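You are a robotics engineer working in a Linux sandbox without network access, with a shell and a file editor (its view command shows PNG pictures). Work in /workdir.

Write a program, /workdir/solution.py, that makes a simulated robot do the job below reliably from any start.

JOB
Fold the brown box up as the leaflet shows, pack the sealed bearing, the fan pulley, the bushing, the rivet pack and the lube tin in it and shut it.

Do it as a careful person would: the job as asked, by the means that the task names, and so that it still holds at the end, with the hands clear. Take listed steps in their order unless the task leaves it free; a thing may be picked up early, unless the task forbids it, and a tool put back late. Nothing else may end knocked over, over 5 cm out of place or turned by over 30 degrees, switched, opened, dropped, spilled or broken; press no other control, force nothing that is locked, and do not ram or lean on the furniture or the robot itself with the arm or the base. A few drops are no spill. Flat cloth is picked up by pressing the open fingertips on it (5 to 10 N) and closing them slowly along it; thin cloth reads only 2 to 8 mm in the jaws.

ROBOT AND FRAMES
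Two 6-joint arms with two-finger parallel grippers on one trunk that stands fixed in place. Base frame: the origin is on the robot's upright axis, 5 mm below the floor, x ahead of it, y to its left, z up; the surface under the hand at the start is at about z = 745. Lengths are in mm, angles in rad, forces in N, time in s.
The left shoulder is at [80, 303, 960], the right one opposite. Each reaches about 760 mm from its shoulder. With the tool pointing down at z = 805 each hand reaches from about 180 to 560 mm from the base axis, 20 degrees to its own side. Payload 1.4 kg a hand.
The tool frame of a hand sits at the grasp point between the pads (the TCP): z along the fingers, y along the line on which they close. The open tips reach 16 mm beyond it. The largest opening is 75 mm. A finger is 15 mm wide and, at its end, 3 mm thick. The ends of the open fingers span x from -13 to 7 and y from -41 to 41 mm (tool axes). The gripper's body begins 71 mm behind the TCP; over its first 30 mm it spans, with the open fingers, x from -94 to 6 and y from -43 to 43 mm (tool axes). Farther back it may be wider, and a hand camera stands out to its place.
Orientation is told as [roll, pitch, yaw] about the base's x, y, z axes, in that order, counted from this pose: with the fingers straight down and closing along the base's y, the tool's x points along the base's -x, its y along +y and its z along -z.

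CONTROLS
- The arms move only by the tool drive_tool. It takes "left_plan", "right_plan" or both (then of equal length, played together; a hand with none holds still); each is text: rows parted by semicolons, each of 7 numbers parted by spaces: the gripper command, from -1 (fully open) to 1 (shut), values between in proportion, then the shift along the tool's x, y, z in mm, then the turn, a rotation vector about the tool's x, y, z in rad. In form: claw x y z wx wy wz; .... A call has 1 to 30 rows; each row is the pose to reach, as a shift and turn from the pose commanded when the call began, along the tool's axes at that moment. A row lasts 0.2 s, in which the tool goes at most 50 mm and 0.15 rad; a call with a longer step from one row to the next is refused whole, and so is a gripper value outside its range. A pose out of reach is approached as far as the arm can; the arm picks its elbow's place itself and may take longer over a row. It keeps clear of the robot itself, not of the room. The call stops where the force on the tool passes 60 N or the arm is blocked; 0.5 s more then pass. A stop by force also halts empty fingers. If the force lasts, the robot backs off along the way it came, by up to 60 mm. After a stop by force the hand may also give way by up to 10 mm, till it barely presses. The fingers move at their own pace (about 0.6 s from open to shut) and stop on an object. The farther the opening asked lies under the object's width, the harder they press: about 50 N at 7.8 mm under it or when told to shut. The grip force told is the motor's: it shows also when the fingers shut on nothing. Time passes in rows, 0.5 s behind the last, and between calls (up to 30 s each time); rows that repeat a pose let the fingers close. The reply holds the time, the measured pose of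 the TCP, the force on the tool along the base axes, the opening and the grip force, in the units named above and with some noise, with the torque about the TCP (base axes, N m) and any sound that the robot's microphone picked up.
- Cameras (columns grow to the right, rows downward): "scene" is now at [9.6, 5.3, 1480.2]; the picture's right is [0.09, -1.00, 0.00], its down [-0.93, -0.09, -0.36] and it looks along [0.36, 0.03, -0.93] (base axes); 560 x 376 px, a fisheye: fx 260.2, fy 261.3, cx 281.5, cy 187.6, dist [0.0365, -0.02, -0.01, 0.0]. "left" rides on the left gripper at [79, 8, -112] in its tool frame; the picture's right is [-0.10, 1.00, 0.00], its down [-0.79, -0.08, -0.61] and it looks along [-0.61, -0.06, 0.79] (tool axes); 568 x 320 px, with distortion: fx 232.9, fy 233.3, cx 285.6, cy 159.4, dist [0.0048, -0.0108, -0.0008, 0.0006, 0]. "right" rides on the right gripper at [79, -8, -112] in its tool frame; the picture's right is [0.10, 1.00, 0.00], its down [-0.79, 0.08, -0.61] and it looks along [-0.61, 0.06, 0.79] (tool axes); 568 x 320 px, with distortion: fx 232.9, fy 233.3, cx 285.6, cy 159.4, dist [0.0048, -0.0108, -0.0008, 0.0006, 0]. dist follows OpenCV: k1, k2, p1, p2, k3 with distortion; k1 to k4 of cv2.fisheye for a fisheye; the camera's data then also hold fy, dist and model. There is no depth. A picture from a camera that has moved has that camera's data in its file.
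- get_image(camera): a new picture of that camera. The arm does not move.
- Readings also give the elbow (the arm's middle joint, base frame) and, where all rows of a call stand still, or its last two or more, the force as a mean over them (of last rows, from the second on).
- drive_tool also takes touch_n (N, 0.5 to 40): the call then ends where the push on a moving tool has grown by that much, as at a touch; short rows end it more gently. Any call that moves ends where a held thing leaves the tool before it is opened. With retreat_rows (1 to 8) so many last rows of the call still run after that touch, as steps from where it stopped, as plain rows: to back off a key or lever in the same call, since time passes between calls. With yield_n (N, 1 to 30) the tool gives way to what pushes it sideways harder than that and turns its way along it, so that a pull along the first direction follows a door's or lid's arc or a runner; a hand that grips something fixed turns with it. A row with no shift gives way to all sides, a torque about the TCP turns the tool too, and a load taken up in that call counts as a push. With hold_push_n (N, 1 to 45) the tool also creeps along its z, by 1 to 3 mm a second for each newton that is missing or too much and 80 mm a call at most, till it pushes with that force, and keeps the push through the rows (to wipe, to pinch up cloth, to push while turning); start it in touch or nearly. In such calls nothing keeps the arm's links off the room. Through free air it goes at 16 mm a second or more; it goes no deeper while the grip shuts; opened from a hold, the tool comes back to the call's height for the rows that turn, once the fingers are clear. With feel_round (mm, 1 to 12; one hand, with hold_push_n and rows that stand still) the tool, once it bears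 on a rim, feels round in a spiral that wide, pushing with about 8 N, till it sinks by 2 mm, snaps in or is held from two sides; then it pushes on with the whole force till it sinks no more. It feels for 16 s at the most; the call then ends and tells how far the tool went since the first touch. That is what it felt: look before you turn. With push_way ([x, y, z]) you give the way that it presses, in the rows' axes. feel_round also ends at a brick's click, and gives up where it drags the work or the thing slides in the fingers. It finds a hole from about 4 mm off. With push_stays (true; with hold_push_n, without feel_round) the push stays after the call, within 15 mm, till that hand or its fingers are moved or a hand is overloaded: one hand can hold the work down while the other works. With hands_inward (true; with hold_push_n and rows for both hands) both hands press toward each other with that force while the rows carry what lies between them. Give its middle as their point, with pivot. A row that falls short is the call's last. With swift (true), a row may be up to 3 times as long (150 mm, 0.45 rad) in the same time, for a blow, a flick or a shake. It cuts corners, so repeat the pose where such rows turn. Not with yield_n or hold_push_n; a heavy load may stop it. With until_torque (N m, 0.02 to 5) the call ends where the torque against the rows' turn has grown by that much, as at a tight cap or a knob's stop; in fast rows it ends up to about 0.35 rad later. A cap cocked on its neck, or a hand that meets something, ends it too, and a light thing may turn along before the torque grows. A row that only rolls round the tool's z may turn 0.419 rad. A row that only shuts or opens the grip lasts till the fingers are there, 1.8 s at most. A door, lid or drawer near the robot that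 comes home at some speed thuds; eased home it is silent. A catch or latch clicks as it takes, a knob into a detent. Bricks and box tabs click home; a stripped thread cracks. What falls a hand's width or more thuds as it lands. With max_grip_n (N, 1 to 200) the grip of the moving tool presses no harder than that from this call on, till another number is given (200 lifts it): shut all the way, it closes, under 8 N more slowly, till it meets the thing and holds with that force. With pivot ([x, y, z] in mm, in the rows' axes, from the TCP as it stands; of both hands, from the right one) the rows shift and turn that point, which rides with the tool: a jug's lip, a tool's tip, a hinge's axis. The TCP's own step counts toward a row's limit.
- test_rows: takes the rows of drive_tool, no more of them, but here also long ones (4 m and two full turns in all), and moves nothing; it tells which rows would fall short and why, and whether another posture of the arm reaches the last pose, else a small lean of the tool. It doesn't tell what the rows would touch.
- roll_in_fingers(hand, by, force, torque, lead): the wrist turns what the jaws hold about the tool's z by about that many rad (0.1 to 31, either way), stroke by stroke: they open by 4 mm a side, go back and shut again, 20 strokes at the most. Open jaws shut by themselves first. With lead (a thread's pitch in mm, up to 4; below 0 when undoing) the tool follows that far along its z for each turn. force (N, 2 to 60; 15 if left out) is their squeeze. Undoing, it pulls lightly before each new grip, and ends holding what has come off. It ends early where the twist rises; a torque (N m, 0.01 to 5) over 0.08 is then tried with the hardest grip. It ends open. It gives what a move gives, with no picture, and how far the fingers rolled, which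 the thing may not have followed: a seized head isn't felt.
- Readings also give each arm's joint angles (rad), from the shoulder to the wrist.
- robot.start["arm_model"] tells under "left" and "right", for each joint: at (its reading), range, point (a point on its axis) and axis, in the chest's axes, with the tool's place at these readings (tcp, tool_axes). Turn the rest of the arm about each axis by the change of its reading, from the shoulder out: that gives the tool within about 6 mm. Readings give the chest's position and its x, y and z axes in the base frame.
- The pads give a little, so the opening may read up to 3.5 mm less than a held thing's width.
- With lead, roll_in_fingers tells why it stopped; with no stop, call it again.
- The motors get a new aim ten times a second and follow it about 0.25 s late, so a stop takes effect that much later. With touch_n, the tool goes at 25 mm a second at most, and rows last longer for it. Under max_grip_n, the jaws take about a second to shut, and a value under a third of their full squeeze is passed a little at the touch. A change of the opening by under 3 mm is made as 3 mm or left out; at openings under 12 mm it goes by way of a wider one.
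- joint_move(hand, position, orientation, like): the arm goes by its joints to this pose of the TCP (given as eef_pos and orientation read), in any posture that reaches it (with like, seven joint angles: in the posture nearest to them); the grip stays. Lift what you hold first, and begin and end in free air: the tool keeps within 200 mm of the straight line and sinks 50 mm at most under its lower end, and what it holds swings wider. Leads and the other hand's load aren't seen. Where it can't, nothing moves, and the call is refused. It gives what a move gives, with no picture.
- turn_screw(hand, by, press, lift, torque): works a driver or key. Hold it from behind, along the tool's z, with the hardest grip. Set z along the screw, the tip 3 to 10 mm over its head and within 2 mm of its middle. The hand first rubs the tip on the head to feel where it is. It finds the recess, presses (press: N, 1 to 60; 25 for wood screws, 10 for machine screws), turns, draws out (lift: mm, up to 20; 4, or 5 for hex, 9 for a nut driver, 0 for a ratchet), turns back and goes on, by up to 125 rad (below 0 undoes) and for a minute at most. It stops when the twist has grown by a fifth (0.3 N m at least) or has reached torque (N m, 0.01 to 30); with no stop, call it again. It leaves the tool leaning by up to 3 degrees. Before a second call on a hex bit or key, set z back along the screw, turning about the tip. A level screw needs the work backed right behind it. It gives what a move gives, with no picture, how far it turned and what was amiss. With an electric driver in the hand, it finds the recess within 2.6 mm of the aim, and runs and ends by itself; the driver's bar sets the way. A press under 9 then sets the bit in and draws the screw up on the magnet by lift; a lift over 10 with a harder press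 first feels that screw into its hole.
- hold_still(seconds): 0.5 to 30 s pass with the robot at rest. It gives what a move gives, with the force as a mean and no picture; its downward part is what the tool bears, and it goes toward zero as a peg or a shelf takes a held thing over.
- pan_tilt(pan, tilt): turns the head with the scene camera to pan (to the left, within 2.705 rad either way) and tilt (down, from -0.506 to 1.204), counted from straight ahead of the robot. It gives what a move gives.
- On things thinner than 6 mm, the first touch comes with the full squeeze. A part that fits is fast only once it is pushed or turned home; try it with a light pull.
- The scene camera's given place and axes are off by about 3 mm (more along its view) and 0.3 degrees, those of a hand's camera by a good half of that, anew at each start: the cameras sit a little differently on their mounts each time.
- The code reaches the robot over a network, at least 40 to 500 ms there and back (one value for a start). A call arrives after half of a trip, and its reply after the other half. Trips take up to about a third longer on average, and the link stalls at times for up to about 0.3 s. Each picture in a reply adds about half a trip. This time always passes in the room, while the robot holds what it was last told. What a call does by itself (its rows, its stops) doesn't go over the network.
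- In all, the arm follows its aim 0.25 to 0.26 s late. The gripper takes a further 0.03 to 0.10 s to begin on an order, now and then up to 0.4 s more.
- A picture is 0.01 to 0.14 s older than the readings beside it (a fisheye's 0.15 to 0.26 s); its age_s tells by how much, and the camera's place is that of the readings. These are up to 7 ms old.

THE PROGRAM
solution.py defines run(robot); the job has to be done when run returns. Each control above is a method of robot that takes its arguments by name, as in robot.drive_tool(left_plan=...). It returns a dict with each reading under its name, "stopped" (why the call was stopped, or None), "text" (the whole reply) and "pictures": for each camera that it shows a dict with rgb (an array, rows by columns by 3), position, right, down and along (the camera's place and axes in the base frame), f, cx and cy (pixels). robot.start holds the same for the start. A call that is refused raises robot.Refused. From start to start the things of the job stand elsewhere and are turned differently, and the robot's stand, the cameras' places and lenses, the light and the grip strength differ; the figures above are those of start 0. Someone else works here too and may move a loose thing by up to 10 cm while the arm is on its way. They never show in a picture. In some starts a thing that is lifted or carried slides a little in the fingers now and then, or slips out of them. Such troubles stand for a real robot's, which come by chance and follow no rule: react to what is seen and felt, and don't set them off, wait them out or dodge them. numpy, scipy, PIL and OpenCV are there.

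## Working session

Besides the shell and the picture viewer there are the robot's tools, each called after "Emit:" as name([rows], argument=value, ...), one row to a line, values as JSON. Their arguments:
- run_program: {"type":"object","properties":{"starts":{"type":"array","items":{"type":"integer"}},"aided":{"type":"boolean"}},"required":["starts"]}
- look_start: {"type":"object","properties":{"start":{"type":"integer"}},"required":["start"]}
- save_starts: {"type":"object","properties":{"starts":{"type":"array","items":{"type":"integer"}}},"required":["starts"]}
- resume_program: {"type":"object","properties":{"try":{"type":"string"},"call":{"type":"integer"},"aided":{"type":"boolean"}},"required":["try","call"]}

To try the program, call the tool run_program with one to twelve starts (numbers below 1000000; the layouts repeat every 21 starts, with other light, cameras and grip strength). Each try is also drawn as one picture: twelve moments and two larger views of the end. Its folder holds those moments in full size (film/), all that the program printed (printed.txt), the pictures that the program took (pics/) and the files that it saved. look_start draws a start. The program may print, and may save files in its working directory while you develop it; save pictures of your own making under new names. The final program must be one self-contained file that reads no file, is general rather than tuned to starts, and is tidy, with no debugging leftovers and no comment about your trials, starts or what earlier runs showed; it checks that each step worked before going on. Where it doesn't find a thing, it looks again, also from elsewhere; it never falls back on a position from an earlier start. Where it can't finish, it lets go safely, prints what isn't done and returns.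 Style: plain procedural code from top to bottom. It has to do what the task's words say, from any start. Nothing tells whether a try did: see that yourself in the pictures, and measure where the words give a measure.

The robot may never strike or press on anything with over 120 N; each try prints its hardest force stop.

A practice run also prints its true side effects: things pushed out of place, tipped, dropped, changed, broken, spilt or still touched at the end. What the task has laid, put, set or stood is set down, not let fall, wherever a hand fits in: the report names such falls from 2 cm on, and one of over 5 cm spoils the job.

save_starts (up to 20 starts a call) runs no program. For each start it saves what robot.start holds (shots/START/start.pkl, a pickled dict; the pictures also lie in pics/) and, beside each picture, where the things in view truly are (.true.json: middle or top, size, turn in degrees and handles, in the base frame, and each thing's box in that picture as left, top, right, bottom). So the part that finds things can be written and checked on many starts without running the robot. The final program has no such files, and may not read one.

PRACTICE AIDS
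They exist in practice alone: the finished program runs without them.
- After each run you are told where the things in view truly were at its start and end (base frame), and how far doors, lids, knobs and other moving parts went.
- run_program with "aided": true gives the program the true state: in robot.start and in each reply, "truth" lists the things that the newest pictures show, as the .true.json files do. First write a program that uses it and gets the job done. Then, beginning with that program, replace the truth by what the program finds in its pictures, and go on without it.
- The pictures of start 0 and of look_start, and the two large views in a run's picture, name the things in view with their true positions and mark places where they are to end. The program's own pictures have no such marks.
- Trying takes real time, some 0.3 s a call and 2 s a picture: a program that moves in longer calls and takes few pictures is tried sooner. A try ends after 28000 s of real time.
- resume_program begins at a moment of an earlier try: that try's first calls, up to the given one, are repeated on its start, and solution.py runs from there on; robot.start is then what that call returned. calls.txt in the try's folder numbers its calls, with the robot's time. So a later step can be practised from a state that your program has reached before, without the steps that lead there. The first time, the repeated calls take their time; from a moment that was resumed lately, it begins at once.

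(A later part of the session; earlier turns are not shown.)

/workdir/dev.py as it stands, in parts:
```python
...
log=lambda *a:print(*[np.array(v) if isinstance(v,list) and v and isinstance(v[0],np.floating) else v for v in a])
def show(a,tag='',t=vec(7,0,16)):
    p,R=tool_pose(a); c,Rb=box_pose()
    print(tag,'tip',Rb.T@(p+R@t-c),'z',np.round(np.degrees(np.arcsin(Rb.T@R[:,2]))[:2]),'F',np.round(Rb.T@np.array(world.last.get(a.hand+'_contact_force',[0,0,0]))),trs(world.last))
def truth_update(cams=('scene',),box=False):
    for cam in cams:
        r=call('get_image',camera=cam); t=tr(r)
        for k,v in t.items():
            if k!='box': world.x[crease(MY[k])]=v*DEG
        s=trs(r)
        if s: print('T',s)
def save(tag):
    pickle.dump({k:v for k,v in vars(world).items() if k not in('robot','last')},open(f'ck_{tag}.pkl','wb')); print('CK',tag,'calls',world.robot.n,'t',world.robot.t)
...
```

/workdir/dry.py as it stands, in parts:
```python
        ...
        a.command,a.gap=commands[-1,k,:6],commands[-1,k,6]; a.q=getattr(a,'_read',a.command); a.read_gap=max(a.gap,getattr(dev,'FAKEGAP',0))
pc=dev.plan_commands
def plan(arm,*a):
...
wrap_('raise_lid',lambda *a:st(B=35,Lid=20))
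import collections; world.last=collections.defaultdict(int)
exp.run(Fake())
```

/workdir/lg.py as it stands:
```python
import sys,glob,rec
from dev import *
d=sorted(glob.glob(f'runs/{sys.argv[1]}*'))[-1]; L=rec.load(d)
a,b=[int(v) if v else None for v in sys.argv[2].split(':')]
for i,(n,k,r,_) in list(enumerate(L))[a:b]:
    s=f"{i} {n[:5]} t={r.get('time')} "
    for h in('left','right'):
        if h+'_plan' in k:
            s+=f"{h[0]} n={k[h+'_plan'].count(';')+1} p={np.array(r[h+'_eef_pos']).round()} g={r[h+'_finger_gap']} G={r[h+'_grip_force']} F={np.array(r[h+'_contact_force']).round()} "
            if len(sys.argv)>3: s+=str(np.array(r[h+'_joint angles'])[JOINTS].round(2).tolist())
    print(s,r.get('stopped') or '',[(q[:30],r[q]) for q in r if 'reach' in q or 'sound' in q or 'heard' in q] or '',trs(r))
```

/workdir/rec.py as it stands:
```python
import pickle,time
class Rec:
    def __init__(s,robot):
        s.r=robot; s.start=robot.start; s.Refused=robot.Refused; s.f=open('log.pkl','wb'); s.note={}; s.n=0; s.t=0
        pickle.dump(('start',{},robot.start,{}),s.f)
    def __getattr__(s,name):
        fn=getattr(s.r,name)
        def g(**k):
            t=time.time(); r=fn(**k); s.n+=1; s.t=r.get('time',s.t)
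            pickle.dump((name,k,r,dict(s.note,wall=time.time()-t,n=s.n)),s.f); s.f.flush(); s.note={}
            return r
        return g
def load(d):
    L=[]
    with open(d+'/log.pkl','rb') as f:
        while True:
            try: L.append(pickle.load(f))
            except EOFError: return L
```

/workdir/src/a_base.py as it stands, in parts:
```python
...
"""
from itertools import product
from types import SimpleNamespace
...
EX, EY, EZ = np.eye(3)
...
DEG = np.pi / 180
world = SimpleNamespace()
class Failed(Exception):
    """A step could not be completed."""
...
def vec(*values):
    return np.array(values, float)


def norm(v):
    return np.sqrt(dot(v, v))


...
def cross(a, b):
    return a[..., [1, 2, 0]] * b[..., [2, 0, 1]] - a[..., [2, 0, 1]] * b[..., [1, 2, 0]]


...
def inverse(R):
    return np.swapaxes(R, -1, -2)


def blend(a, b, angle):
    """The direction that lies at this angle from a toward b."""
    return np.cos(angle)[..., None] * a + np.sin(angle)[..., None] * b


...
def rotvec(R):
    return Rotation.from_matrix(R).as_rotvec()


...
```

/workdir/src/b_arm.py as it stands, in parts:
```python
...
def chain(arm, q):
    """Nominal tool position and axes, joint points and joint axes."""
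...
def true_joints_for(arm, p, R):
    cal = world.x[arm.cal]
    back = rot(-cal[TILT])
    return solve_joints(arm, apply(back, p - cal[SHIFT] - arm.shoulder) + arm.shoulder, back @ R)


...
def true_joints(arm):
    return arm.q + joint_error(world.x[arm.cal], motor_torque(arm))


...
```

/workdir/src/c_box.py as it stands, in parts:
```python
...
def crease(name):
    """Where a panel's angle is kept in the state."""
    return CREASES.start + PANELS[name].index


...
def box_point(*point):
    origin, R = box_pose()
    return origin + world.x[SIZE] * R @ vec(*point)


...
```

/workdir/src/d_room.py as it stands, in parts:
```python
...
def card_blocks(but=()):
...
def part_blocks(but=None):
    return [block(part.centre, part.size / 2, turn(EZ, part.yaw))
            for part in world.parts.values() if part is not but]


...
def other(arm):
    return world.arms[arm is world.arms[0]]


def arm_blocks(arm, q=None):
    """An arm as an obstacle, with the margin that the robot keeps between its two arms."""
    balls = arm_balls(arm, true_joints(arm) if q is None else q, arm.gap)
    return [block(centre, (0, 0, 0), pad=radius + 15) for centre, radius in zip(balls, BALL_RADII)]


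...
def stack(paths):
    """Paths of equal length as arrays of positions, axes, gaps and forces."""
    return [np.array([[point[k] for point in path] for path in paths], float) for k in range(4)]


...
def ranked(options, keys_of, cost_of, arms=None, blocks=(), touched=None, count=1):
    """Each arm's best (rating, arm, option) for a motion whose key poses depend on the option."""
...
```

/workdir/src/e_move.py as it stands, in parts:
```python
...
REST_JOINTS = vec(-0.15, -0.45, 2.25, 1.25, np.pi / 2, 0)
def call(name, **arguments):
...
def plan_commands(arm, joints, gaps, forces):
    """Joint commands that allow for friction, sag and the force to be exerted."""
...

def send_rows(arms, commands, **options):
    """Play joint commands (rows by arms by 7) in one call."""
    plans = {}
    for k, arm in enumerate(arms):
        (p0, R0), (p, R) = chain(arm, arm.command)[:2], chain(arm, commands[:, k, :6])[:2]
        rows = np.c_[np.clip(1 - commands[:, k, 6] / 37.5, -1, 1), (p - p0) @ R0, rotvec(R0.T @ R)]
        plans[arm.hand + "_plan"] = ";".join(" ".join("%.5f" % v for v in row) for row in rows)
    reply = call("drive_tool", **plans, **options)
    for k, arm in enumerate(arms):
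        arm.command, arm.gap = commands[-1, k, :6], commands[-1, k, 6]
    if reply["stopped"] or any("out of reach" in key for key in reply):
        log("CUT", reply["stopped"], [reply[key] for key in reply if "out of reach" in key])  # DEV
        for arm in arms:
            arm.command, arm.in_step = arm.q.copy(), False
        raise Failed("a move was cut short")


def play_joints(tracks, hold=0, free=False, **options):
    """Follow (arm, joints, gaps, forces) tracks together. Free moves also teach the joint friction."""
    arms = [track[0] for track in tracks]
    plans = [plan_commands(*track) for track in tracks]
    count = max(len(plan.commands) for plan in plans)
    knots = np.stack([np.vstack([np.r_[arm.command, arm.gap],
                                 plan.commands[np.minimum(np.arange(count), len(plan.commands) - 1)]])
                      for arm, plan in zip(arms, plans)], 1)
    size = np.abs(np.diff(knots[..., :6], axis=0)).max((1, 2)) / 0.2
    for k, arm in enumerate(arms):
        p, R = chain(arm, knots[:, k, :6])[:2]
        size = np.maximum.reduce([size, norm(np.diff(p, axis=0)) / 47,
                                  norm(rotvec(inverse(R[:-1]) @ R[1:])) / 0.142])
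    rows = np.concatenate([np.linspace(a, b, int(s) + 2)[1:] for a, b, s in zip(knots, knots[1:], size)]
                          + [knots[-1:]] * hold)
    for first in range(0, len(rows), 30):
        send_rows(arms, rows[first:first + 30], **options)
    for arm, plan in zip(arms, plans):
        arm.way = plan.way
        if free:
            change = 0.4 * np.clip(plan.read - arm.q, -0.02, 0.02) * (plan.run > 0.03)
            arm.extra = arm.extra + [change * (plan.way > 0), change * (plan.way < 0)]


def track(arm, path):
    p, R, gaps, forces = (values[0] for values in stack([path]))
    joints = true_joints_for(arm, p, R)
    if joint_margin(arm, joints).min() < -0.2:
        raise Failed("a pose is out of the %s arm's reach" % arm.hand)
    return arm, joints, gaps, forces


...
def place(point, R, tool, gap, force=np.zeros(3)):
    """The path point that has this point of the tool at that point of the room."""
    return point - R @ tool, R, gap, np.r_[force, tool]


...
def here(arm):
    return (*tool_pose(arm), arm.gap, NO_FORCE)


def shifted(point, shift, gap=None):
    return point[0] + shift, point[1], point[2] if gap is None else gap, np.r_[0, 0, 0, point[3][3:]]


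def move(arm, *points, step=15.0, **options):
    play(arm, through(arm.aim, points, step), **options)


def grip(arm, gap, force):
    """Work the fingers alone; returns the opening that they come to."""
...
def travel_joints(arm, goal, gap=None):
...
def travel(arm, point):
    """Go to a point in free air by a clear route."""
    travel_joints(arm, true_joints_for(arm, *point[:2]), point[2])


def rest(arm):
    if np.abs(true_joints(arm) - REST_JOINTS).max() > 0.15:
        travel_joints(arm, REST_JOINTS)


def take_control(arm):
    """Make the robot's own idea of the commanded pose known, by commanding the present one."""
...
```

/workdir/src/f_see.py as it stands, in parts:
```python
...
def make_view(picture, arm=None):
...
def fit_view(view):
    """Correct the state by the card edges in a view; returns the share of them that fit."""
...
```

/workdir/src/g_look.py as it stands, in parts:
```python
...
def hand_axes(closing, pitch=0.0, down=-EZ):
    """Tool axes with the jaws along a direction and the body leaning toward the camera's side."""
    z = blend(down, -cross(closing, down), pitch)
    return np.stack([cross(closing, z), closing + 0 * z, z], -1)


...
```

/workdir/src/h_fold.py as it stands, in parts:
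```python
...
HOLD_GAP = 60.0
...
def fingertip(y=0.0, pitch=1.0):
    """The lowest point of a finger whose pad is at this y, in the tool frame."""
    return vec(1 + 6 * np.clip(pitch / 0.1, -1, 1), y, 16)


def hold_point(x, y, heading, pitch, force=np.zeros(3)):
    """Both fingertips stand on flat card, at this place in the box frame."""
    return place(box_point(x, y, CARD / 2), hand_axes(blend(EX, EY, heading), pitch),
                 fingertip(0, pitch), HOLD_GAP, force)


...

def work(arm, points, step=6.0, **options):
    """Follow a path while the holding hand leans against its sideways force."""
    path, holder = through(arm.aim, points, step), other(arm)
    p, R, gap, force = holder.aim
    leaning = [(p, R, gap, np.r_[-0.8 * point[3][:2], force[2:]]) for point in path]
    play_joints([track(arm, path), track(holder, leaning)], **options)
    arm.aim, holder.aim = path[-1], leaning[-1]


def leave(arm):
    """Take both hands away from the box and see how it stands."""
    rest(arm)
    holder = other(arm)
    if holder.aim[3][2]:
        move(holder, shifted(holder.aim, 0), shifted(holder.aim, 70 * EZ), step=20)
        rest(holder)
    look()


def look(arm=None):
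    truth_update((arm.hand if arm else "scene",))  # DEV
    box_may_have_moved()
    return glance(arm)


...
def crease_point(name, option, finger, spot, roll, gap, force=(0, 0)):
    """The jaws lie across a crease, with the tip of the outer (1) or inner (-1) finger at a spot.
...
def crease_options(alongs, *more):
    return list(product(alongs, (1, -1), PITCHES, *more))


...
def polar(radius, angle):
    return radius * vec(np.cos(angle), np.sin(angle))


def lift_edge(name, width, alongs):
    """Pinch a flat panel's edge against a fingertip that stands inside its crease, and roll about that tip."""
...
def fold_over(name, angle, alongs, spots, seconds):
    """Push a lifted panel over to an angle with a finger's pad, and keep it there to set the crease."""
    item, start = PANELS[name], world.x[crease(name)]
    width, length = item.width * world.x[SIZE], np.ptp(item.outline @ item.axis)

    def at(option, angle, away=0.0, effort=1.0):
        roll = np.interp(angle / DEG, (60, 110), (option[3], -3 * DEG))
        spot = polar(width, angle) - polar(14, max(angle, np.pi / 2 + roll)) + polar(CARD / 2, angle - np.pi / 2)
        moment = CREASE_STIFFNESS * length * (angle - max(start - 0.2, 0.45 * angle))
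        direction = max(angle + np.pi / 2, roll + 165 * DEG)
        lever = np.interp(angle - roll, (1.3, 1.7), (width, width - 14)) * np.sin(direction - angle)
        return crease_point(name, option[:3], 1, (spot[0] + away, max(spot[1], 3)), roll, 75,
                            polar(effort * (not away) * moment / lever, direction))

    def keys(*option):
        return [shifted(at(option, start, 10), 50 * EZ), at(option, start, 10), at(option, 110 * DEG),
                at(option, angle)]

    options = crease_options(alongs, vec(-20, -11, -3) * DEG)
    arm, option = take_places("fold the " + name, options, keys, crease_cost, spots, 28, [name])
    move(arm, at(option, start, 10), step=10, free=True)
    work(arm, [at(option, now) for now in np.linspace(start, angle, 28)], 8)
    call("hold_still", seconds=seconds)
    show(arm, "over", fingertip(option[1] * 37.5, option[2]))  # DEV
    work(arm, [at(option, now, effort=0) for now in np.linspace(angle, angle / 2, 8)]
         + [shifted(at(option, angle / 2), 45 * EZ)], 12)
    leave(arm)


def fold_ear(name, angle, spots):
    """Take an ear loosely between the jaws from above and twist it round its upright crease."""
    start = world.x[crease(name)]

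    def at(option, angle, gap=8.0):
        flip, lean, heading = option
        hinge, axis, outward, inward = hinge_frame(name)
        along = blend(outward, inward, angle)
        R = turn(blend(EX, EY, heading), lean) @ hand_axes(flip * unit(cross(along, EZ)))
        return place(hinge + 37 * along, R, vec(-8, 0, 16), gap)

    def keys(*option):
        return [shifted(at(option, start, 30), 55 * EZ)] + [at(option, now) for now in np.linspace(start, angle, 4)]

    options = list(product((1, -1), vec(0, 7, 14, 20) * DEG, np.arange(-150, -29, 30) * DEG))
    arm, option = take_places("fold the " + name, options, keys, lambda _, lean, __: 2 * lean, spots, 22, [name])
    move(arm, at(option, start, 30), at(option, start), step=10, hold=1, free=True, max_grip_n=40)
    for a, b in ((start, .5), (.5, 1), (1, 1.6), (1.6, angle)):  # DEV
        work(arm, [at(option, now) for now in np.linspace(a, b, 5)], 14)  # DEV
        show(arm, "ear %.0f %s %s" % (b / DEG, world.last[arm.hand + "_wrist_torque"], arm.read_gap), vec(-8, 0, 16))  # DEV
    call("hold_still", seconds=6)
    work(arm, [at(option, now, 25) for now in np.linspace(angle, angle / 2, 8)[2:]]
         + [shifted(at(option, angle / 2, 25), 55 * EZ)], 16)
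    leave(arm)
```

Emit:
resume_program(try="015_start18", call=47, aided=true)

```text
start 18: the program ran to its end; ended at 378 s after 108 calls; force stops 0; side effects: spares box front is still touched; spares box inner is still touched; spares box right back ear is still touched; picture: runs/020_start18/film.png
truly, at the start (base frame, mm): brown box middle [380.0, -100.0, 742.0], turned 5.0 degrees; sealed bearing middle [631.0, -260.0, 748.0], turned 115.0 degrees; brown box inside top [380.0, -98.0, 743.0], turned 5.0 degrees; fan pulley middle [410.0, -363.0, 751.0], turned 34.0 degrees; bushing middle [295.0, -346.0, 749.0], turned -121.0 degrees; rivet pack middle [462.0, 314.0, 750.0], turned -128.0 degrees; lube tin middle [443.0, 445.0, 750.0], turned -180.0 degrees; brown box wall top middle [393.0, -243.0, 742.0], turned to -0.0 degrees (shut 90.0, open 0.0); brown box inner wall middle [395.0, -270.0, 742.0], turned to 0.0 degrees (shut 90.0, open 0.0); brown box lid middle [361.0, 125.0, 742.0], turned to 0.0 degrees (shut 90.0, open 0.0); brown box front wall middle [390.0, -216.0, 742.0], turned to -0.0 degrees (shut 90.0, open 0.0); brown box back wall middle [371.0, 15.0, 742.0], turned to -0.0 degrees (shut 90.0, open 0.0); brown box left lid wing middle [246.0, 119.0, 742.0], turned to 0.0 degrees (shut 90.0, open 0.0); brown box left front ear middle [265.0, -228.0, 742.0], turned to -0.0 degrees (shut 90.0, open 0.0); brown box left back ear middle [246.0, 4.0, 742.0], turned to 0.0 degrees (shut 90.0, open 0.0); brown box lid flap middle [352.0, 231.0, 742.0], turned to 0.0 degrees (shut 90.0, open 0.0)
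truly, at the end (base frame, mm): brown box middle [435.0, -109.0, 742.0], turned 1.0 degrees; sealed bearing middle [631.0, -260.0, 748.0], turned 115.0 degrees; brown box inside top [435.0, -107.0, 744.0], turned 1.0 degrees; fan pulley middle [410.0, -363.0, 751.0], turned 34.0 degrees; bushing middle [295.0, -346.0, 749.0], turned -121.0 degrees; lube tin middle [443.0, 445.0, 750.0], turned -180.0 degrees; brown box right back ear middle [526.0, 6.0, 766.0], turned to 20.1 degrees (shut 90.0, open 0.0); brown box inner wall middle [436.0, -279.0, 742.0], turned to -0.1 degrees (shut 90.0, open 0.0); brown box wall top middle [436.0, -252.0, 742.0], turned to 0.1 degrees (shut 90.0, open 0.0); brown box left front ear middle [358.0, -205.0, 770.0], turned to 75.8 degrees (shut 90.0, open 0.0); brown box front wall middle [436.0, -224.0, 742.0], turned to 0.2 degrees (shut 90.0, open 0.0); brown box back wall middle [434.0, 7.0, 742.0], turned to -0.4 degrees (shut 90.0, open 0.0); brown box right lid wing middle [549.0, 122.0, 742.0], turned to 0.0 degrees (shut 90.0, open 0.0); brown box lid middle [433.0, 118.0, 742.0], turned to -0.0 degrees (shut 90.0, open 0.0); brown box right side middle [536.0, -108.0, 766.0], turned to 91.0 degrees (shut 90.0, open 0.0); brown box right front ear middle [509.0, -204.0, 765.0], turned to 75.2 degrees (shut 90.0, open 0.0)
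truly, parts that move: brown box wall top turns from 90 (shut) to 0 (open) degrees: -0 at the start, -0 to 0.1 on the way, 0.1 at the end; brown box inner wall turns from 90 (shut) to 0 (open) degrees: 0 at the start, -0.1 to 0.1 on the way, -0.1 at the end; brown box lid turns from 90 (shut) to 0 (open) degrees: 0 at the start, 0 to 0.2 on the way, -0 at the end; brown box front wall turns from 90 (shut) to 0 (open) degrees: -0 at the start, -0 to 0.2 on the way, 0.2 at the end; brown box back wall turns from 90 (shut) to 0 (open) degrees: -0 at the start, -0.4 to 0.6 on the way, -0.4 at the end; brown box left lid wing turns from 90 (shut) to 0 (open) degrees: 0 at the start, 0 to 0.1 on the way, 0.1 at the end; brown box left front ear turns from 90 (shut) to 0 (open) degrees: -0 at the start, -9.3 to 131.4 on the way, 75.8 at the end; brown box left back ear turns from 90 (shut) to 0 (open) degrees: 0 at the start, -9.3 to 128.5 on the way, 75 at the end
55.0, -110.0, 1.57, 0.26] 0.52
T Rfe=-1
glance left 0.0 [0. 0. 0. 0.]
over tip [-62.   49.8  23.6] z [ 5. -9.] F [-7.  3.  7.] Lbe=-9 Lfe=-9 Ls=139 box=(432,-102,742,0,0)
T Lbe=-1 Lfe=-1 Ls=82 box=(430,-105,742,1,0)
glance None 0.75 [ 6.3  2.8 -0.1 -3.2]
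CK sides calls 50 t 233.9
pair fold the left front ear right [-1.0, 0.0, -2.62] [-50.0, 200.0, 2.62, 0.26] 1.0
T box=(431,-106,742,1,0)
glance right 0.75 [0.8 1.6 0.1 0. ]
ear 29 [-0.05, -0.03, -0.09] 8.4 tip [ -90.2 -123.    26.8] z [-0. -1.] F [-2. -0.  0.] Lfe=18 Ls=84 box=(434,-106,742,1,0)
ear 57 [-0.07, -0.06, -0.03] 8.1 tip [ -74.9 -110.5   28.8] z [-0. -1.] F [-3. -3.  0.] Lfe=50
ear 92 [-0.03, -0.09, -0.02] 8.1 tip [-70.1 -89.8  30.6] z [-0. -0.] F [-4. -2.  1.] Lfe=86 Ls=82
ear 135 [-0.08, -0.01, 0.0] 8.1 tip [-78.9 -63.9  28.6] z [-0. -0.] F [ 3. -0.  0.] Lfe=131 Ls=81
T Lfe=76 Ls=80
glance None 0.77 [ 2.2 -2.4 -0.1 -0.1]
pair fold the right front ear right [1.0, 0.0, -2.62] [-50.0, 200.0, 2.62, 0.26] 1.0
glance right 0.0 [0. 0. 0. 0.]
ear 29 [-0.02, 0.0, 0.03] 8.5 tip [  88.4 -120.3   24.4] z [-0.  0.] F [ 6.  0. -1.] Rfe=24 Rs=86
ear 57 [0.06, -0.05, 0.04] 8.5 tip [  76.2 -111.3   28.3] z [ 0. -1.] F [ 2. -1. -2.] B=1 Rfe=49 Rs=85 box=(434,-107,743,1,1)
ear 92 [-0.02, -0.06, 0.06] 8.5 tip [ 65.9 -89.3  29.3] z [-0. -0.] F [-1. -0. -2.] B=0 Rfe=86 Rs=84 box=(433,-107,742,1,0)
ear 135 [-0.07, 0.06, 0.03] 8.4 tip [ 76.4 -64.3  28.3] z [-0. -0.] F [-1. -2.  2.] Rfe=128 Rs=80
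T Rfe=75 box=(433,-108,742,1,0)
glance None 0.78 [ 0.9 -2.2 -0.1 -0.4]
pair fold the left back ear right [-1.0, 0.0, -2.62] [0.0, 280.0, 0.0, 0.61] 1.0
T Rbe=-1 box=(435,-109,742,1,0)
glance right 0.78 [-0.2 -1.2 -0.  -0.5]
ear 29 [0.03, -0.04, 0.01] 9.0 tip [-87.4 122.3  25.5] z [0. 0.] F [-4. -2.  0.] Lbe=23 Ls=84
ear 57 [-0.04, -0.05, 0.05] 9.0 tip [-75.4 113.1  27.4] z [-1.  1.] F [ 2.  3. -2.] Lbe=47 Ls=85
ear 92 [0.02, 0.05, 0.05] 8.9 tip [-67.8  89.1  30.3] z [0. 1.] F [ 3.  3. -0.] Lbe=86 Ls=83
ear 135 [0.02, 0.05, 0.01] 8.9 tip [-78.3  64.4  29.8] z [0. 0.] F [2. 3. 1.] Lbe=128 Ls=82
T Ls=81 box=(434,-109,742,0,0)
glance None 0.82 [ 1.   0.3 -0.1  0.2]
pair fold the right back ear left [1.0, 0.35, -2.09] [-50.0, -155.0, 1.05, 0.26] 0.16
T Rs=79 box=(435,-109,742,0,0)
glance left 0.54 [-0.1  0.3  0.  -0.2]
CUT stopped in row 6 (left hand): the held thing left the tool; the commanded pose is now the measured one []
EXC Failed('a move was cut short') ['run:9', 'fold_ear:177', 'work:57', 'play_joints:72', 'send_rows:53']
```

```bash
cd /workdir && python lg.py 020 105:109 | cut -c1-250; head -12 runs/020_start18/printed.txt; tail -4 runs/020_start18/calls.txt | cut -c1-100; python - <<'EOF'
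import rec
L=rec.load('runs/020_start18'); print(L[-1][2]['text'][:300]); print([k for k in L[-1][2]])
EOF
```

```text
105 get_i t=None    Lfe=76 Rbe=-1 Rfe=75 Rs=79 box=(435,-109,742,0,0)
106 get_i t=None    
107 drive t=375.6 l n=8 p=[537.  21. 784.] g=9.0 G=5.9 F=[-3.  1.  4.]    Rbe=-8 Rs=90 box=(435,-109,742,1,0)
108 drive t=378.1 l n=6 p=[514.  15. 787.] g=8.0 G=0.4 F=[ 0. -0. -0.] r n=6 p=[ 385. -266.  761.] g=60.0 G=0.0 F=[-1.  0.  7.]  stopped in row 6 (left hand): the held thing left the tool; the commanded pose is now the measured one  Rbe=20 Rs=91
choose lift the right side right [40.0, -1.0, 0.17] 0.19
T box=(429,-109,742,5,0)
glance right 0.95 [ 1.1  1.5 -0.  -0.1]
lift [69.1, 58.2] tip [ 78.1 -40.2   0.6] z [30. 10.] F [ 1.  0. 24.] Rs=43 box=(423,-108,742,4,0)
T box=(427,-105,742,5,0)
glance None 0.79 [-3.1  2.9 -0.1  0.4]
pair fold the right side right [0.0, -1.0, 0.7, -0.05] [-10.0, 110.0, 0.0, 0.61] -0.09
T Rs=19 box=(428,-105,742,5,0)
glance right 0.7 [-0.5 -1.5  0.  -0.8]
over tip [77.2 -0.6 21.8] z [-2. 40.] F [9. 1. 7.] Lbe=1 Rbe=-7 Rfe=-7 Rs=140 box=(426,-105,742,4,0)
T box=(428,-105,742,5,0)
glance None 0.77 [0.9 0.9 0.1 0.2]
152 371.7 s get_image
153 372.1 s get_image
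154 375.6 s drive_tool
155 378.1 s drive_tool
time: 378.1
left_eef_pos: [514.1, 15.2, 786.8]
left_orientation: [0.209, -0.348, -1.091]
left_contact_force: [0.3, -0.2, -0.5]
left_wrist_torque: [-0.06, -0.01, 0.01]
left_finger_gap: 8.0
left_grip_force: 0.4
left_joint angles: [0.606, 0.984, 0.0, 1.162, 0.592, 1.599, -0.456]
left_elbow: [256.9, 164
['stopped', 'text', 'time', 'left_eef_pos', 'left_orientation', 'left_contact_force', 'left_wrist_torque', 'left_finger_gap', 'left_grip_force', 'left_joint angles', 'left_elbow', 'right_eef_pos', 'right_orientation', 'right_contact_force', 'right_wrist_torque', 'right_finger_gap', 'right_grip_force', 'right_joint angles', 'right_elbow', "left joints allow a turn about the tool's z of", "right joints allow a turn about the tool's z of", 'chest position', 'chest axes', 'head pan, tilt', 'stopped in row 6 (left hand)', 'truth', 'pictures']
```

```bash
cd /workdir && python - <<'EOF'
s=open('src/e_move.py').read()
a=s.index('def send_rows'); b=s.index('def track(')
s=s[:a]+'''def send_rows(arms, commands, **options):
    """Play joint commands (rows by arms by 7) in one call; returns how many of them were played."""
    plans = {}
    for k, arm in enumerate(arms):
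        (p0, R0), (p, R) = chain(arm, arm.command)[:2], chain(arm, commands[:, k, :6])[:2]
        rows = np.c_[np.clip(1 - commands[:, k, 6] / 37.5, -1, 1), (p - p0) @ R0, rotvec(R0.T @ R)]
        plans[arm.hand + "_plan"] = ";".join(" ".join("%.5f" % v for v in row) for row in rows)
    reply = call("drive_tool", **plans, **options)
    why = reply["stopped"] or " ".join(key for key in reply if "out of reach" in key)
    row = re.search(r"stopped in row (\\d+)", why)
    played = min(int(row[1]), len(commands)) if row else len(commands)
    for k, arm in enumerate(arms):
        arm.command, arm.gap = commands[played - 1, k, :6], commands[played - 1, k, 6]
    if why:
        log("CUT", why, [reply[key] for key in reply if "out of reach" in key])  # DEV
        reply = call("hold_still", seconds=1)
        for arm in arms:
            recover_command(arm, reply)
        if "left the tool" not in why or any(arm.load for arm in arms):
            raise Failed("a move was cut short: " + why)
    return played


def recover_command(arm, reply):
    """After a stop, work out the pose that the robot now aims at from the force that it reads."""
    p, _, points, axes = chain(arm, arm.q)
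    torque = 1e-3 * cross(axes, p - points) @ reply[arm.hand + "_contact_force"] \\
        + axes @ reply[arm.hand + "_wrist_torque"]
    arm.command, arm.in_step = arm.q - torque / STIFFNESS, False
    arm.aim = here(arm)


def send_commands(arms, commands, **options):
    """Play joint commands, with as many rows between them and in as many calls as it takes."""
    while len(commands):
        knots = np.concatenate([[[np.r_[arm.command, arm.gap] for arm in arms]], commands])
        size = np.abs(np.diff(knots[..., :6], axis=0)).max((1, 2)) / 0.2
        for k, arm in enumerate(arms):
            p, R = chain(arm, knots[:, k, :6])[:2]
            size = np.maximum.reduce([size, norm(np.diff(p, axis=0)) / 47,
                                      norm(rotvec(inverse(R[:-1]) @ R[1:])) / 0.142])
        rows = np.concatenate([np.linspace(a, b, int(s) + 2)[1:] for a, b, s in zip(knots, knots[1:], size)])
        commands = rows[send_rows(arms, rows[:30], **options):]


def play_joints(tracks, hold=0, free=False, **options):
    """Follow (arm, joints, gaps, forces) tracks together. Free moves also teach the joint friction."""
    arms = [track[0] for track in tracks]
    plans = [plan_commands(*track) for track in tracks]
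    rows = np.arange(max(len(plan.commands) for plan in plans) + hold)
    send_commands(arms, np.stack([plan.commands.take(rows, 0, mode="clip") for plan in plans], 1), **options)
    for arm, plan in zip(arms, plans):
        arm.way = plan.way
        if free and arm.in_step:
            change = 0.4 * np.clip(plan.read - arm.q, -0.02, 0.02) * (plan.run > 0.03)
            arm.extra = arm.extra + [change * (plan.way > 0), change * (plan.way < 0)]


'''+s[b:]
s=s.replace('''        travel_joints(arm, REST_JOINTS)
''','''        travel_joints(arm, REST_JOINTS)
    if not arm.in_step:
        take_control(arm)
''')
open('src/e_move.py','w').write(s)
s=open('src/a_base.py').read().replace('from itertools','import re\nfrom itertools'); open('src/a_base.py','w').write(s)

s=open('src/h_fold.py').read()
a=s.index('def hold_point'); b=s.index('def work(')
s=s[:a]+'''def holding(spots, press):
    """The task of pressing both fingertips on flat card, at one of these places in the box frame."""
    def keys(x, y, heading, pitch):
        point = place(box_point(x, y, CARD / 2), hand_axes(blend(EX, EY, heading), pitch),
                      fingertip(0, pitch), HOLD_GAP, -press * EZ)
        return [shifted(point, 70 * EZ), shifted(point, 0), point]

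    options = [(*spot, heading, pitch) for spot, heading, pitch
               in product(spots, np.arange(0, 360, 30) * DEG, vec(-20, 15, 35) * DEG)]
    return options, keys, lambda x, y, *_: spots[x, y]


def choose_pair(what, task, helping, moving):
    """The best options for a task and for the other hand's task that helps it."""
    pairs = []
    for rating, arm, option in ranked(*task, blocks=part_blocks(), touched=card_blocks(moving), count=5):
        if pairs and max(pair[0] for pair in pairs) > rating - 0.1:
            break
        joints = true_joints_for(arm, *stack([task[1](*option)])[:2])[0]
        blocks = part_blocks() + [item for q in joints for item in arm_blocks(arm, q)]
        for second, _, help_option in ranked(*helping, [other(arm)], blocks):
            pairs.append((min(rating, second) + 0.2 * (rating + second - 6), arm, option, help_option))
    if not pairs:
        raise Failed("the arms have no room to " + what)
    rating, arm, option, help_option = max(pairs, key=lambda pair: pair[0])
    log("pair", what, arm.hand, np.round(option, 2).tolist(), np.round(help_option, 2).tolist(), round(rating - 2, 2))  # DEV
    return arm, option, help_option


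def take_places(what, task, helping, moving):
    """Put the helping hand in its place and bring the other to the start of its task."""
    arm, option, help_option = choose_pair(what, task, helping, moving)
    first, *others = helping[1](*help_option)
    travel(other(arm), first)
    move(other(arm), *others)
    travel(arm, task[1](*option)[0])
    look(arm)
    return arm, option


'''+s[b:]
s=s.replace('options, keys, crease_cost, spots, 28, [name])','(options, keys, crease_cost), holding(spots, 28), [name])')
s=s.replace('options, keys, lambda _, lean, __: 2 * lean, spots, 22, [name])','(options, keys, lambda _, lean, __: 2 * lean),\n                              holding(spots, 18), [name])')
s=s.replace('''    if holder.aim[3][2]:
''','''    if not at_rest(holder):
''')
s=s.replace('''    for a, b in ((start, .5), (.5, 1), (1, 1.6), (1.6, angle)):  # DEV
        work(arm, [at(option, now) for now in np.linspace(a, b, 5)], 14)  # DEV
        show(arm, "ear %.0f %s %s" % (b / DEG, world.last[arm.hand + "_wrist_torque"], arm.read_gap), vec(-8, 0, 16))  # DEV
''','''    work(arm, [at(option, now) for now in np.linspace(start, angle, 19)], 14)
    show(arm, "ear", vec(-8, 0, 16))  # DEV
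''')
s=s.replace('R, vec(-8, 0, 16), gap)','R, vec(-8, 0, 16), gap + 20 * abs(R[:, 1] @ axis))')
s+='''

FRONT = ["front wall", "wall top", "inner wall"]
# Paths at the front wall's crease: a fingertip's spot, the roll in degrees, the gap and the force.
FRONT_UP = [((104, 50), -20, 75, (0, 0)), ((104, 4), -20, 75, (0, 0)), ((90, 6), -20, 75, (-3.5, 1.5)),
            ((78, 24), -20, 75, (-3, 2)), ((50, 30), -20, 75, (-3, 1)), ((22, 33), -12, 75, (-4.5, 1)),
            ((1.5, 36), 0, 75, (-6, 0))]
OVER_THE_HEM = [((40, 36), -20, 75, (0, 0)), ((95, 85), -20, 75, (0, 0))]
HEM_DOWN = [((55, 105), -20, 75, (0, 0)), ((55, 72), -20, 75, (0, 0)), ((15, 80), -20, 75, (-1.5, 0)),
            ((-20, 70), -20, 60, (-3, -1.5)), ((-31, 52), -20, 45, (-2.5, -4)), ((-29, 36), -10, 31, (-3, -4)),
            ((-22, 27), -3, 23, (-2, -3))]


def crease_path(name, option, finger, steps):
    return [crease_point(name, option, finger, spot, roll * DEG, gap, force) for spot, roll, gap, force in steps]


def roll_hem():
    """Raise the front wall against the ears, then roll the inner wall over them and squeeze it home."""
    def path(option, finger, steps):
        return crease_path("front wall", option, finger, steps)

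    def keys(*option):
        return path(option, 1, FRONT_UP[:2] + FRONT_UP[-1:]) + path(option, -1, HEM_DOWN[::3])

    spots = {(x, y): abs(x) / 200 for x in (-30, 0, 30) for y in (25, 50)}
    arm, option = take_places("fold the front wall", (crease_options((-25, 0, 25)), keys, crease_cost),
                              holding(spots, 28), FRONT)
    move(arm, *path(option, 1, FRONT_UP[1:2]), step=10, free=True)
    for k in range(2, len(FRONT_UP)):  # DEV
        work(arm, path(option, 1, FRONT_UP[k:k + 1]))
        show(arm, "up", fingertip(option[1] * 37.5, option[2]))  # DEV
    call("hold_still", seconds=6)
    work(arm, path(option, 1, OVER_THE_HEM) + path(option, -1, HEM_DOWN[:2]), 14)
    look(arm)
    for k in range(2, len(HEM_DOWN)):  # DEV
        work(arm, path(option, -1, HEM_DOWN[k:k + 1]), max_grip_n=25)
        truth_update((arm.hand,))  # DEV
        show(arm, "hem", fingertip(-option[1] * arm.read_gap / 2, option[2]))  # DEV
    work(arm, path(option, -1, [((-9, 22), 0, 10, (0, -2))]), 3)
    log(world.last.get("sound"), grip(arm, 0, 25), world.last["text"][-60:])  # DEV
    truth_update((arm.hand,))  # DEV
    grip(arm, 30, 25)
    move(arm, shifted(arm.aim, 60 * EZ))
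    leave(arm)


def lid_spot(angle, length, under=0.0):
    """Where a point of the lid is, from the back wall's crease, when both creases share this angle."""
    wall = min(0.55 * angle, np.pi / 2)
    return polar(48, wall) + polar(length, angle) + polar(under, angle + np.pi / 2)


def raise_lid(angle):
    """Lift the lid by its upright flap."""
    flap = world.x[crease("flap")]

    def at(option, angle, gap):
        spot = lid_spot(angle, 173) + polar(14, angle + flap)
        return crease_point("back wall", option, 0, spot, min(angle + flap - np.pi / 2, 40 * DEG), gap)

    def keys(*option):
        return [shifted(at(option, 0, 30), 55 * EZ), at(option, 0, 30), at(option, angle / 2, 0),
                at(option, angle, 0)]

    spots = {(x, y): abs(x) / 200 for x in (-30, 0, 30) for y in (-30, 0, 30)}
    arm, option = take_places("raise the lid", (crease_options((-25, 0, 25)), keys, crease_cost),
                              holding(spots, 15), LID)
    move(arm, at(option, 0, 30), step=10, free=True)
    grip(arm, 0, 20)
    work(arm, [at(option, now, 0) for now in np.linspace(0, angle, 10)], 15)
    call("hold_still", seconds=6)
    truth_update((arm.hand,))  # DEV
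    work(arm, [at(option, now, 0) for now in np.linspace(angle, 0.55 * angle, 5)], 15)
    grip(arm, 40, 20)
    move(arm, shifted(arm.aim, -50 * arm.aim[1][:, 2]))
    leave(arm)


LID = ["back wall", "lid", "flap", "left wing", "right wing"]


def shut_lid():
    """Swing the lid over with a finger, while the other hand keeps the box from sliding."""
    start = world.x[crease("back wall")] + world.x[crease("lid")]

    def at(option, angle, away=0.0, force=1.5):
        roll = -25 * DEG
        spot = lid_spot(angle, 173, -CARD / 2) - polar(22, max(angle, np.pi / 2 + roll)) + (away, 0)
        return crease_point("back wall", option, 1, spot, roll, np.interp(angle / DEG, (130, 170), (75, 40)),
                            polar(force * (not away), angle + np.pi / 2))

    def keys(*option):
        return [shifted(at(option, start, 15), 60 * EZ), at(option, start, 15)] \\
            + [at(option, now * DEG) for now in (90, 135, 180)]

    def fence(*option):
        return crease_path("front wall", option, -1, [((30, 60), -35, 0, (0, 0)), ((6, 12), -35, 0, (0, 0))])

    arm, option = take_places("shut the lid", (crease_options((-50, -25, 0, 25)), keys, crease_cost),
                              (crease_options((-25, 0, 25)), fence, crease_cost), LID)
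    move(arm, at(option, start, 15), step=10, free=True)
    for a, b in zip((start / DEG, 100, 130, 150, 163, 170), (100, 130, 150, 163, 170, 180)):  # DEV
        work(arm, [at(option, now * DEG) for now in np.linspace(a, b, 6)], 15)
        truth_update((arm.hand, other(arm).hand))  # DEV
        show(arm, "lid %d" % b, fingertip(option[1] * arm.read_gap / 2, option[2]))  # DEV
    move(arm, at(option, np.pi, force=10))
    log(world.last["text"][-60:])  # DEV
    call("hold_still", seconds=8)
    truth_update((arm.hand, other(arm).hand))  # DEV
    move(arm, shifted(arm.aim, 80 * EZ))
    leave(arm)
'''
open('src/h_fold.py','w').write(s)
s=open('src/e_move.py').read()
s=s.replace('''def rest(arm):
    if np.abs(true_joints(arm) - REST_JOINTS).max() > 0.15:''','''def at_rest(arm):
    return np.abs(true_joints(arm) - REST_JOINTS).max() < 0.15


def rest(arm):
    if not at_rest(arm):''')
open('src/e_move.py','w').write(s)
s=open('dev.py').read()
s+='''def restore_at(rb,run,n):
    import rec
    d=glob.glob(D+'/runs/'+run+'*')[0]; L=rec.load(d); off=int(open(d+'/calls.txt').read().strip().split('\\n')[-1].split()[0])-(len(L)-1)
    _,k,r,note=L[n-off]; vars(world).update(pickle.loads(note['world'])); world.robot=rb; rb.n=n
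    fit_view(make_view(r['pictures'][k['camera']],{a.hand:a for a in world.arms}.get(k['camera'])))
'''
s=s.replace("        if s: print('T',s)","        if s: print('T%d'%world.robot.n,s)")
open('dev.py','w').write(s)
EOF
python lg.py 020 97:103 | cut -c1-80
cat > exp.py <<'EOF'
from dev import *
def run(rb):
    restore_at(rb,'020',148); L,R=world.arms
    fold_ear('right back ear',135*DEG,{(x,y):0 for x in(-50,0,50) for y in(-155,-50,50,130,200,280)})
    save('ears')
    lift_edge('wall top',53,(-25,0,25)); save('lifted')
    roll_hem(); save('hem')
    for n,s in(('right wing',1),('left wing',-1)):
        lift_edge(n,39,(-25,0,25))
        fold_over(n,160*DEG,(-25,0,25),{(-s*x,240+y):abs(y)/300 for x in(0,55) for y in(-165,-110,-55,0,50)},8)
    lift_edge('flap',40,(-40,0,40))
    fold_over('flap',172*DEG,(-40,0,40),{(x,y):abs(x)/300 for x in(-30,0,30) for y in(165,190)},8)
    save('flap')
EOF
python dry.py 2>&1| grep -v cpu | tail -16 | cut -c1-200
```

```text
97 drive t=355.7 r n=12 p=[ 208. -318.  958.] g=25.1 G=0.0 F=[2. 1. 2.]    Lbe=7
98 drive t=357.8 l n=7 p=[434. 173. 838.] g=60.0 G=0.1 F=[ 0. -0. -2.]    
99 drive t=361.9 l n=17 p=[208. 320. 956.] g=60.0 G=0.0 F=[ 1. -1.  0.]    Rfe=7
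100 get_i t=None    
101 get_i t=None    
102 drive t=365.3 r n=8 p=[ 391. -266.  833.] g=60.1 G=0.1 F=[-3.  1.  0.]    Rs
Still running in the background as job /tmp/bash_jobs.1000/1346c4951fd8 (pid 2662).
```

```bash
kill -- -$(cat /tmp/bash_jobs.1000/1346c4951fd8/pid); cd /workdir && sed -i 's/^pc=dev.plan_commands/    return len(commands)\npc=dev.plan_commands/' dry.py && sed -i 's/defaultdict(int)/defaultdict(str)/' dry.py && timeout 100 python dry.py 2>&1| grep -v cpu | tail -16 | cut -c1-200
```

```text
    exp.run(Fake())
    ~~~~~~~^^^^^^^^
  File "/workdir/exp.py", line 12, in run
    fold_over('flap',172*DEG,(-40,0,40),{(x,y):abs(x)/300 for x in(-30,0,30) for y in(165,190)},8)
    ~~~~~~~~~^^^^^^^^^^^^^^^^^^^^^^^^^^^^^^^^^^^^^^^^^^^^^^^^^^^^^^^^^^^^^^^^^^^^^^^^^^^^^^^^^^^^^
  File "/workdir/dry.py", line 24, in h
                     ~^^^^^^^^
  File "/workdir/src/h_fold.py", line 149, in fold_over
    arm, option = take_places("fold the " + name, (options, keys, crease_cost), holding(spots, 28), [name])
                  ~~~~~~~~~~~^^^^^^^^^^^^^^^^^^^^^^^^^^^^^^^^^^^^^^^^^^^^^^^^^^^^^^^^^^^^^^^^^^^^^^^^^^^^^^
  File "/workdir/src/h_fold.py", line 43, in take_places
    arm, option, help_option = choose_pair(what, task, helping, moving)
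                               ~~~~~~~~~~~^^^^^^^^^^^^^^^^^^^^^^^^^^^^^
  File "/workdir/src/h_fold.py", line 35, in choose_pair
    raise Failed("the arms have no room to " + what)
dev.Failed: the arms have no room to fold the flap
```

```bash
cd /workdir && python - <<'EOF'
s=open('src/h_fold.py').read()
s=s.replace('''max(spot[1], 3)), roll, 75,''','''max(spot[1], 3)), roll,
                            np.interp(angle / DEG, (60, 130), (75, 25)),''').replace("""show(arm, "over", fingertip(option[1] * 37.5""","""show(arm, "over", fingertip(option[1] * 12.5""")
open('src/h_fold.py','w').write(s)
EOF
timeout 100 python dry.py 2>&1| grep -v cpu | tail -16 | cut -c1-200
```

```text
pair fold the right back ear left [1.0, 0.35, -2.09] [-50.0, -155.0, 1.05, 0.26] 0.16
CK ears 9 30
choose lift the wall top right [0.0, -1.0, 0.17] 0.91
CK lifted 16 47
pair fold the front wall right [-25.0, -1.0, 0.0] [0.0, 50.0, 0.52, 0.61] 0.25
None 0.0 
CK hem 38 98
choose lift the right wing left [0.0, 1.0, 0.17] 0.64
pair fold the right wing left [0.0, 1.0, 0.52, -0.05] [-55.0, 130.0, 0.52, -0.35] 0.5
choose lift the left wing left [0.0, -1.0, 0.17] 0.95
pair fold the left wing right [0.0, 1.0, 0.35, -0.35] [55.0, 290.0, 2.62, -0.35] 0.58
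choose lift the flap left [0.0, 1.0, 0.17] 0.99
pair fold the flap left [0.0, 1.0, 0.17, -0.05] [0.0, 165.0, 0.52, -0.35] 0.31
CK flap 86 254
```

Emit:
resume_program(try="020_start18", call=148, aided=true)

```text
start 18: the program ran to its end; ended at 671 s after 135 calls; force stops 0; side effects: none; picture: runs/021_start18/film.png
truly, at the start (base frame, mm): brown box middle [380.0, -100.0, 742.0], turned 5.0 degrees; sealed bearing middle [631.0, -260.0, 748.0], turned 115.0 degrees; brown box inside top [380.0, -98.0, 743.0], turned 5.0 degrees; fan pulley middle [410.0, -363.0, 751.0], turned 34.0 degrees; bushing middle [295.0, -346.0, 749.0], turned -121.0 degrees; rivet pack middle [462.0, 314.0, 750.0], turned -128.0 degrees; lube tin middle [443.0, 445.0, 750.0], turned -180.0 degrees; brown box wall top middle [393.0, -243.0, 742.0], turned to -0.0 degrees (shut 90.0, open 0.0); brown box inner wall middle [395.0, -270.0, 742.0], turned to 0.0 degrees (shut 90.0, open 0.0); brown box lid middle [361.0, 125.0, 742.0], turned to 0.0 degrees (shut 90.0, open 0.0); brown box front wall middle [390.0, -216.0, 742.0], turned to -0.0 degrees (shut 90.0, open 0.0); brown box back wall middle [371.0, 15.0, 742.0], turned to -0.0 degrees (shut 90.0, open 0.0); brown box left lid wing middle [246.0, 119.0, 742.0], turned to 0.0 degrees (shut 90.0, open 0.0); brown box left front ear middle [265.0, -228.0, 742.0], turned to -0.0 degrees (shut 90.0, open 0.0); brown box left back ear middle [246.0, 4.0, 742.0], turned to 0.0 degrees (shut 90.0, open 0.0); brown box lid flap middle [352.0, 231.0, 742.0], turned to 0.0 degrees (shut 90.0, open 0.0)
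truly, at the end (base frame, mm): brown box middle [428.0, -114.0, 742.0], turned 1.0 degrees; sealed bearing middle [631.0, -260.0, 748.0], turned 115.0 degrees; brown box inside top [428.0, -112.0, 743.0], turned 1.0 degrees; fan pulley middle [410.0, -363.0, 751.0], turned 34.0 degrees; bushing middle [295.0, -346.0, 749.0], turned -121.0 degrees; rivet pack middle [462.0, 314.0, 750.0], turned -128.0 degrees; lube tin middle [443.0, 445.0, 750.0], turned -180.0 degrees; brown box left front ear middle [352.0, -211.0, 770.0], turned to 75.6 degrees (shut 90.0, open 0.0); brown box left side middle [322.0, -116.0, 766.0], turned to 80.6 degrees (shut 90.0, open 0.0); brown box inner wall middle [431.0, -272.0, 763.0], turned to 58.9 degrees (shut 90.0, open 0.0); brown box left lid wing middle [318.0, 113.0, 759.0], turned to 64.1 degrees (shut 90.0, open 0.0); brown box lid flap middle [421.0, 205.0, 760.0], turned to 70.6 degrees (shut 90.0, open 0.0); brown box wall top middle [431.0, -257.0, 742.0], turned to 2.4 degrees (shut 90.0, open 0.0); brown box front wall middle [430.0, -230.0, 742.0], turned to 0.0 degrees (shut 90.0, open 0.0); brown box lid middle [423.0, 112.0, 742.0], turned to 0.0 degrees (shut 90.0, open 0.0); brown box right front ear middle [509.0, -208.0, 771.0], turned to 75.0 degrees (shut 90.0, open 0.0)
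truly, parts that move: brown box wall top turns from 90 (shut) to 0 (open) degrees: -0 at the start, -0 to 15.5 on the way, 2.4 at the end; brown box inner wall turns from 90 (shut) to 0 (open) degrees: 0 at the start, -0.1 to 113.5 on the way, 58.9 at the end; brown box lid turns from 90 (shut) to 0 (open) degrees: 0 at the start, -0.1 to 0.2 on the way, 0 at the end; brown box front wall turns from 90 (shut) to 0 (open) degrees: -0 at the start, -0.1 to 12.3 on the way, 0 at the end; brown box back wall turns from 90 (shut) to 0 (open) degrees: -0 at the start, -0.2 to 0.6 on the way, -0 at the end; brown box left lid wing turns from 90 (shut) to 0 (open) degrees: 0 at the start, 0 to 64.1 on the way, 64.1 at the end; brown box left front ear turns from 90 (shut) to 0 (open) degrees: -0 at the start, -9.3 to 131.4 on the way, 75.6 at the end; brown box left back ear turns from 90 (shut) to 0 (open) degrees: 0 at the start, -9.3 to 128.5 on the way, 74.7 at the end
=6 I=26 T=9 box=(437,-110,742,1,0)
up tip [  28.7 -164.1   37.5] z [11. 16.] F [ 3. -7.  3.] F=4 I=42 T=15 box=(438,-108,742,2,0)
up tip [  29.  -114.2   36.7] z [11. 12.] F [-3. -5.  0.] F=12 I=114 T=16
up tip [ 31.4 -52.3  37.3] z [12.  7.] F [-3. -1.  1.] F=0 T=2 box=(437,-116,742,2,0)
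T187 I=59
glance right 0.0 [0. 0. 0. 0.]
hem tip [  24.4 -101.4   80.1] z [10. 20.] F [0. 0. 0.] 
hem tip [ 20.3 -60.3  69.2] z [ 9. 21.] F [0. 0. 0.] 
hem tip [ 19.5 -55.7  43.9] z [ 9. 20.] F [0. 0. 0.] 
hem tip [ 22.4 -48.3  30.9] z [ 9. 12.] F [0. 0. 0.] 
hem tip [ 24.9 -58.   22.8] z [10.  5.] F [0. 0. 0.] 
None 0.0 , 0.0], [-0.0003, 0.0, 1.0]]
head pan, tilt: [-0.099, 1.052]
T207 box=(437,-115,742,1,0)
glance None 0.7 [ 1.6 -6.4 -0.   0.7]
CK hem calls 208 t 476.1
choose lift the right wing left [0.0, 1.0, 0.17] 0.68
glance left 0.86 [ 1.6  1.7  0.  -0. ]
lift [71.5, 52.7] tip [ 73.  240.2   0. ] z [ 31. -10.] F [ 3. -1. 20.] Rw=52 box=(435,-115,742,2,0)
T218 box=(428,-118,742,2,0)
glance None 0.63 [-9.7 -4.7 -0.2  0.9]
pair fold the right wing left [0.0, 1.0, 0.7, -0.19] [-55.0, 185.0, 4.19, -0.35] 0.55
T223 Rw=27 box=(429,-118,742,2,0)
glance left 0.0 [0. 0. 0. 0.]
over tip [ 19.6 246.9  -0.2] z [-11. -37.] F [ 4.  0. 16.] Rw=83 box=(429,-119,742,1,0)
T232 box=(429,-120,742,1,0)
glance None 0.62 [ 0.  -2.2 -0.  -0.6]
choose lift the left wing left [0.0, -1.0, 0.17] 0.99
T235 Rw=71
glance left 0.84 [ 0.1 -0.6 -0.   0.1]
lift [67.4, 57.4] tip [-72.1 244.1   0.9] z [-31. -10.] F [-2. -0. 26.] Lw=59 box=(425,-119,742,2,0)
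T243 Lw=26 box=(428,-118,742,2,0)
glance None 0.7 [-1.   2.1 -0.   0.2]
pair fold the left wing right [0.0, 1.0, 0.35, -0.35] [55.0, 290.0, 2.62, -0.35] 0.64
T248 box=(428,-119,742,2,0)
glance right 0.68 [ 1.7 -2.1  0.   0. ]
over tip [-23.7 232.    0. ] z [11. 20.] F [-2. -3.  7.] Lw=64 box=(410,-114,742,-1,0)
T257 box=(425,-118,742,1,0)
glance None 0.64 [-4.4  2.5 -0.  -0.2]
choose lift the flap left [0.0, 1.0, 0.17] 0.99
glance left 0.74 [-4.1 -1.6 -0.  -0.7]
lift [70.4, 58.4] tip [  0.5 286.1   0.6] z [10. 31.] F [-1.  0. 29.] Fl=61 box=(424,-116,742,1,0)
T268 Fl=28 box=(424,-118,742,2,0)
glance None 0.65 [ 2.4  1.3 -0.   0.8]
pair fold the flap left [0.0, 1.0, 0.0, -0.35] [0.0, 165.0, 3.14, 0.61] 0.17
T273 box=(425,-117,742,2,0)
glance left 0.75 [ 0.6  2.4 -0.  -0.2]
over tip [ 12.2 245.2  -0.3] z [  3. -11.] F [-3. -2. 12.] Fl=71 box=(429,-110,742,1,0)
T282 box=(428,-114,742,1,0)
glance None 0.56 [ 3.   3.1 -0.  -0.1]
CK flap calls 283 t 670.6
```

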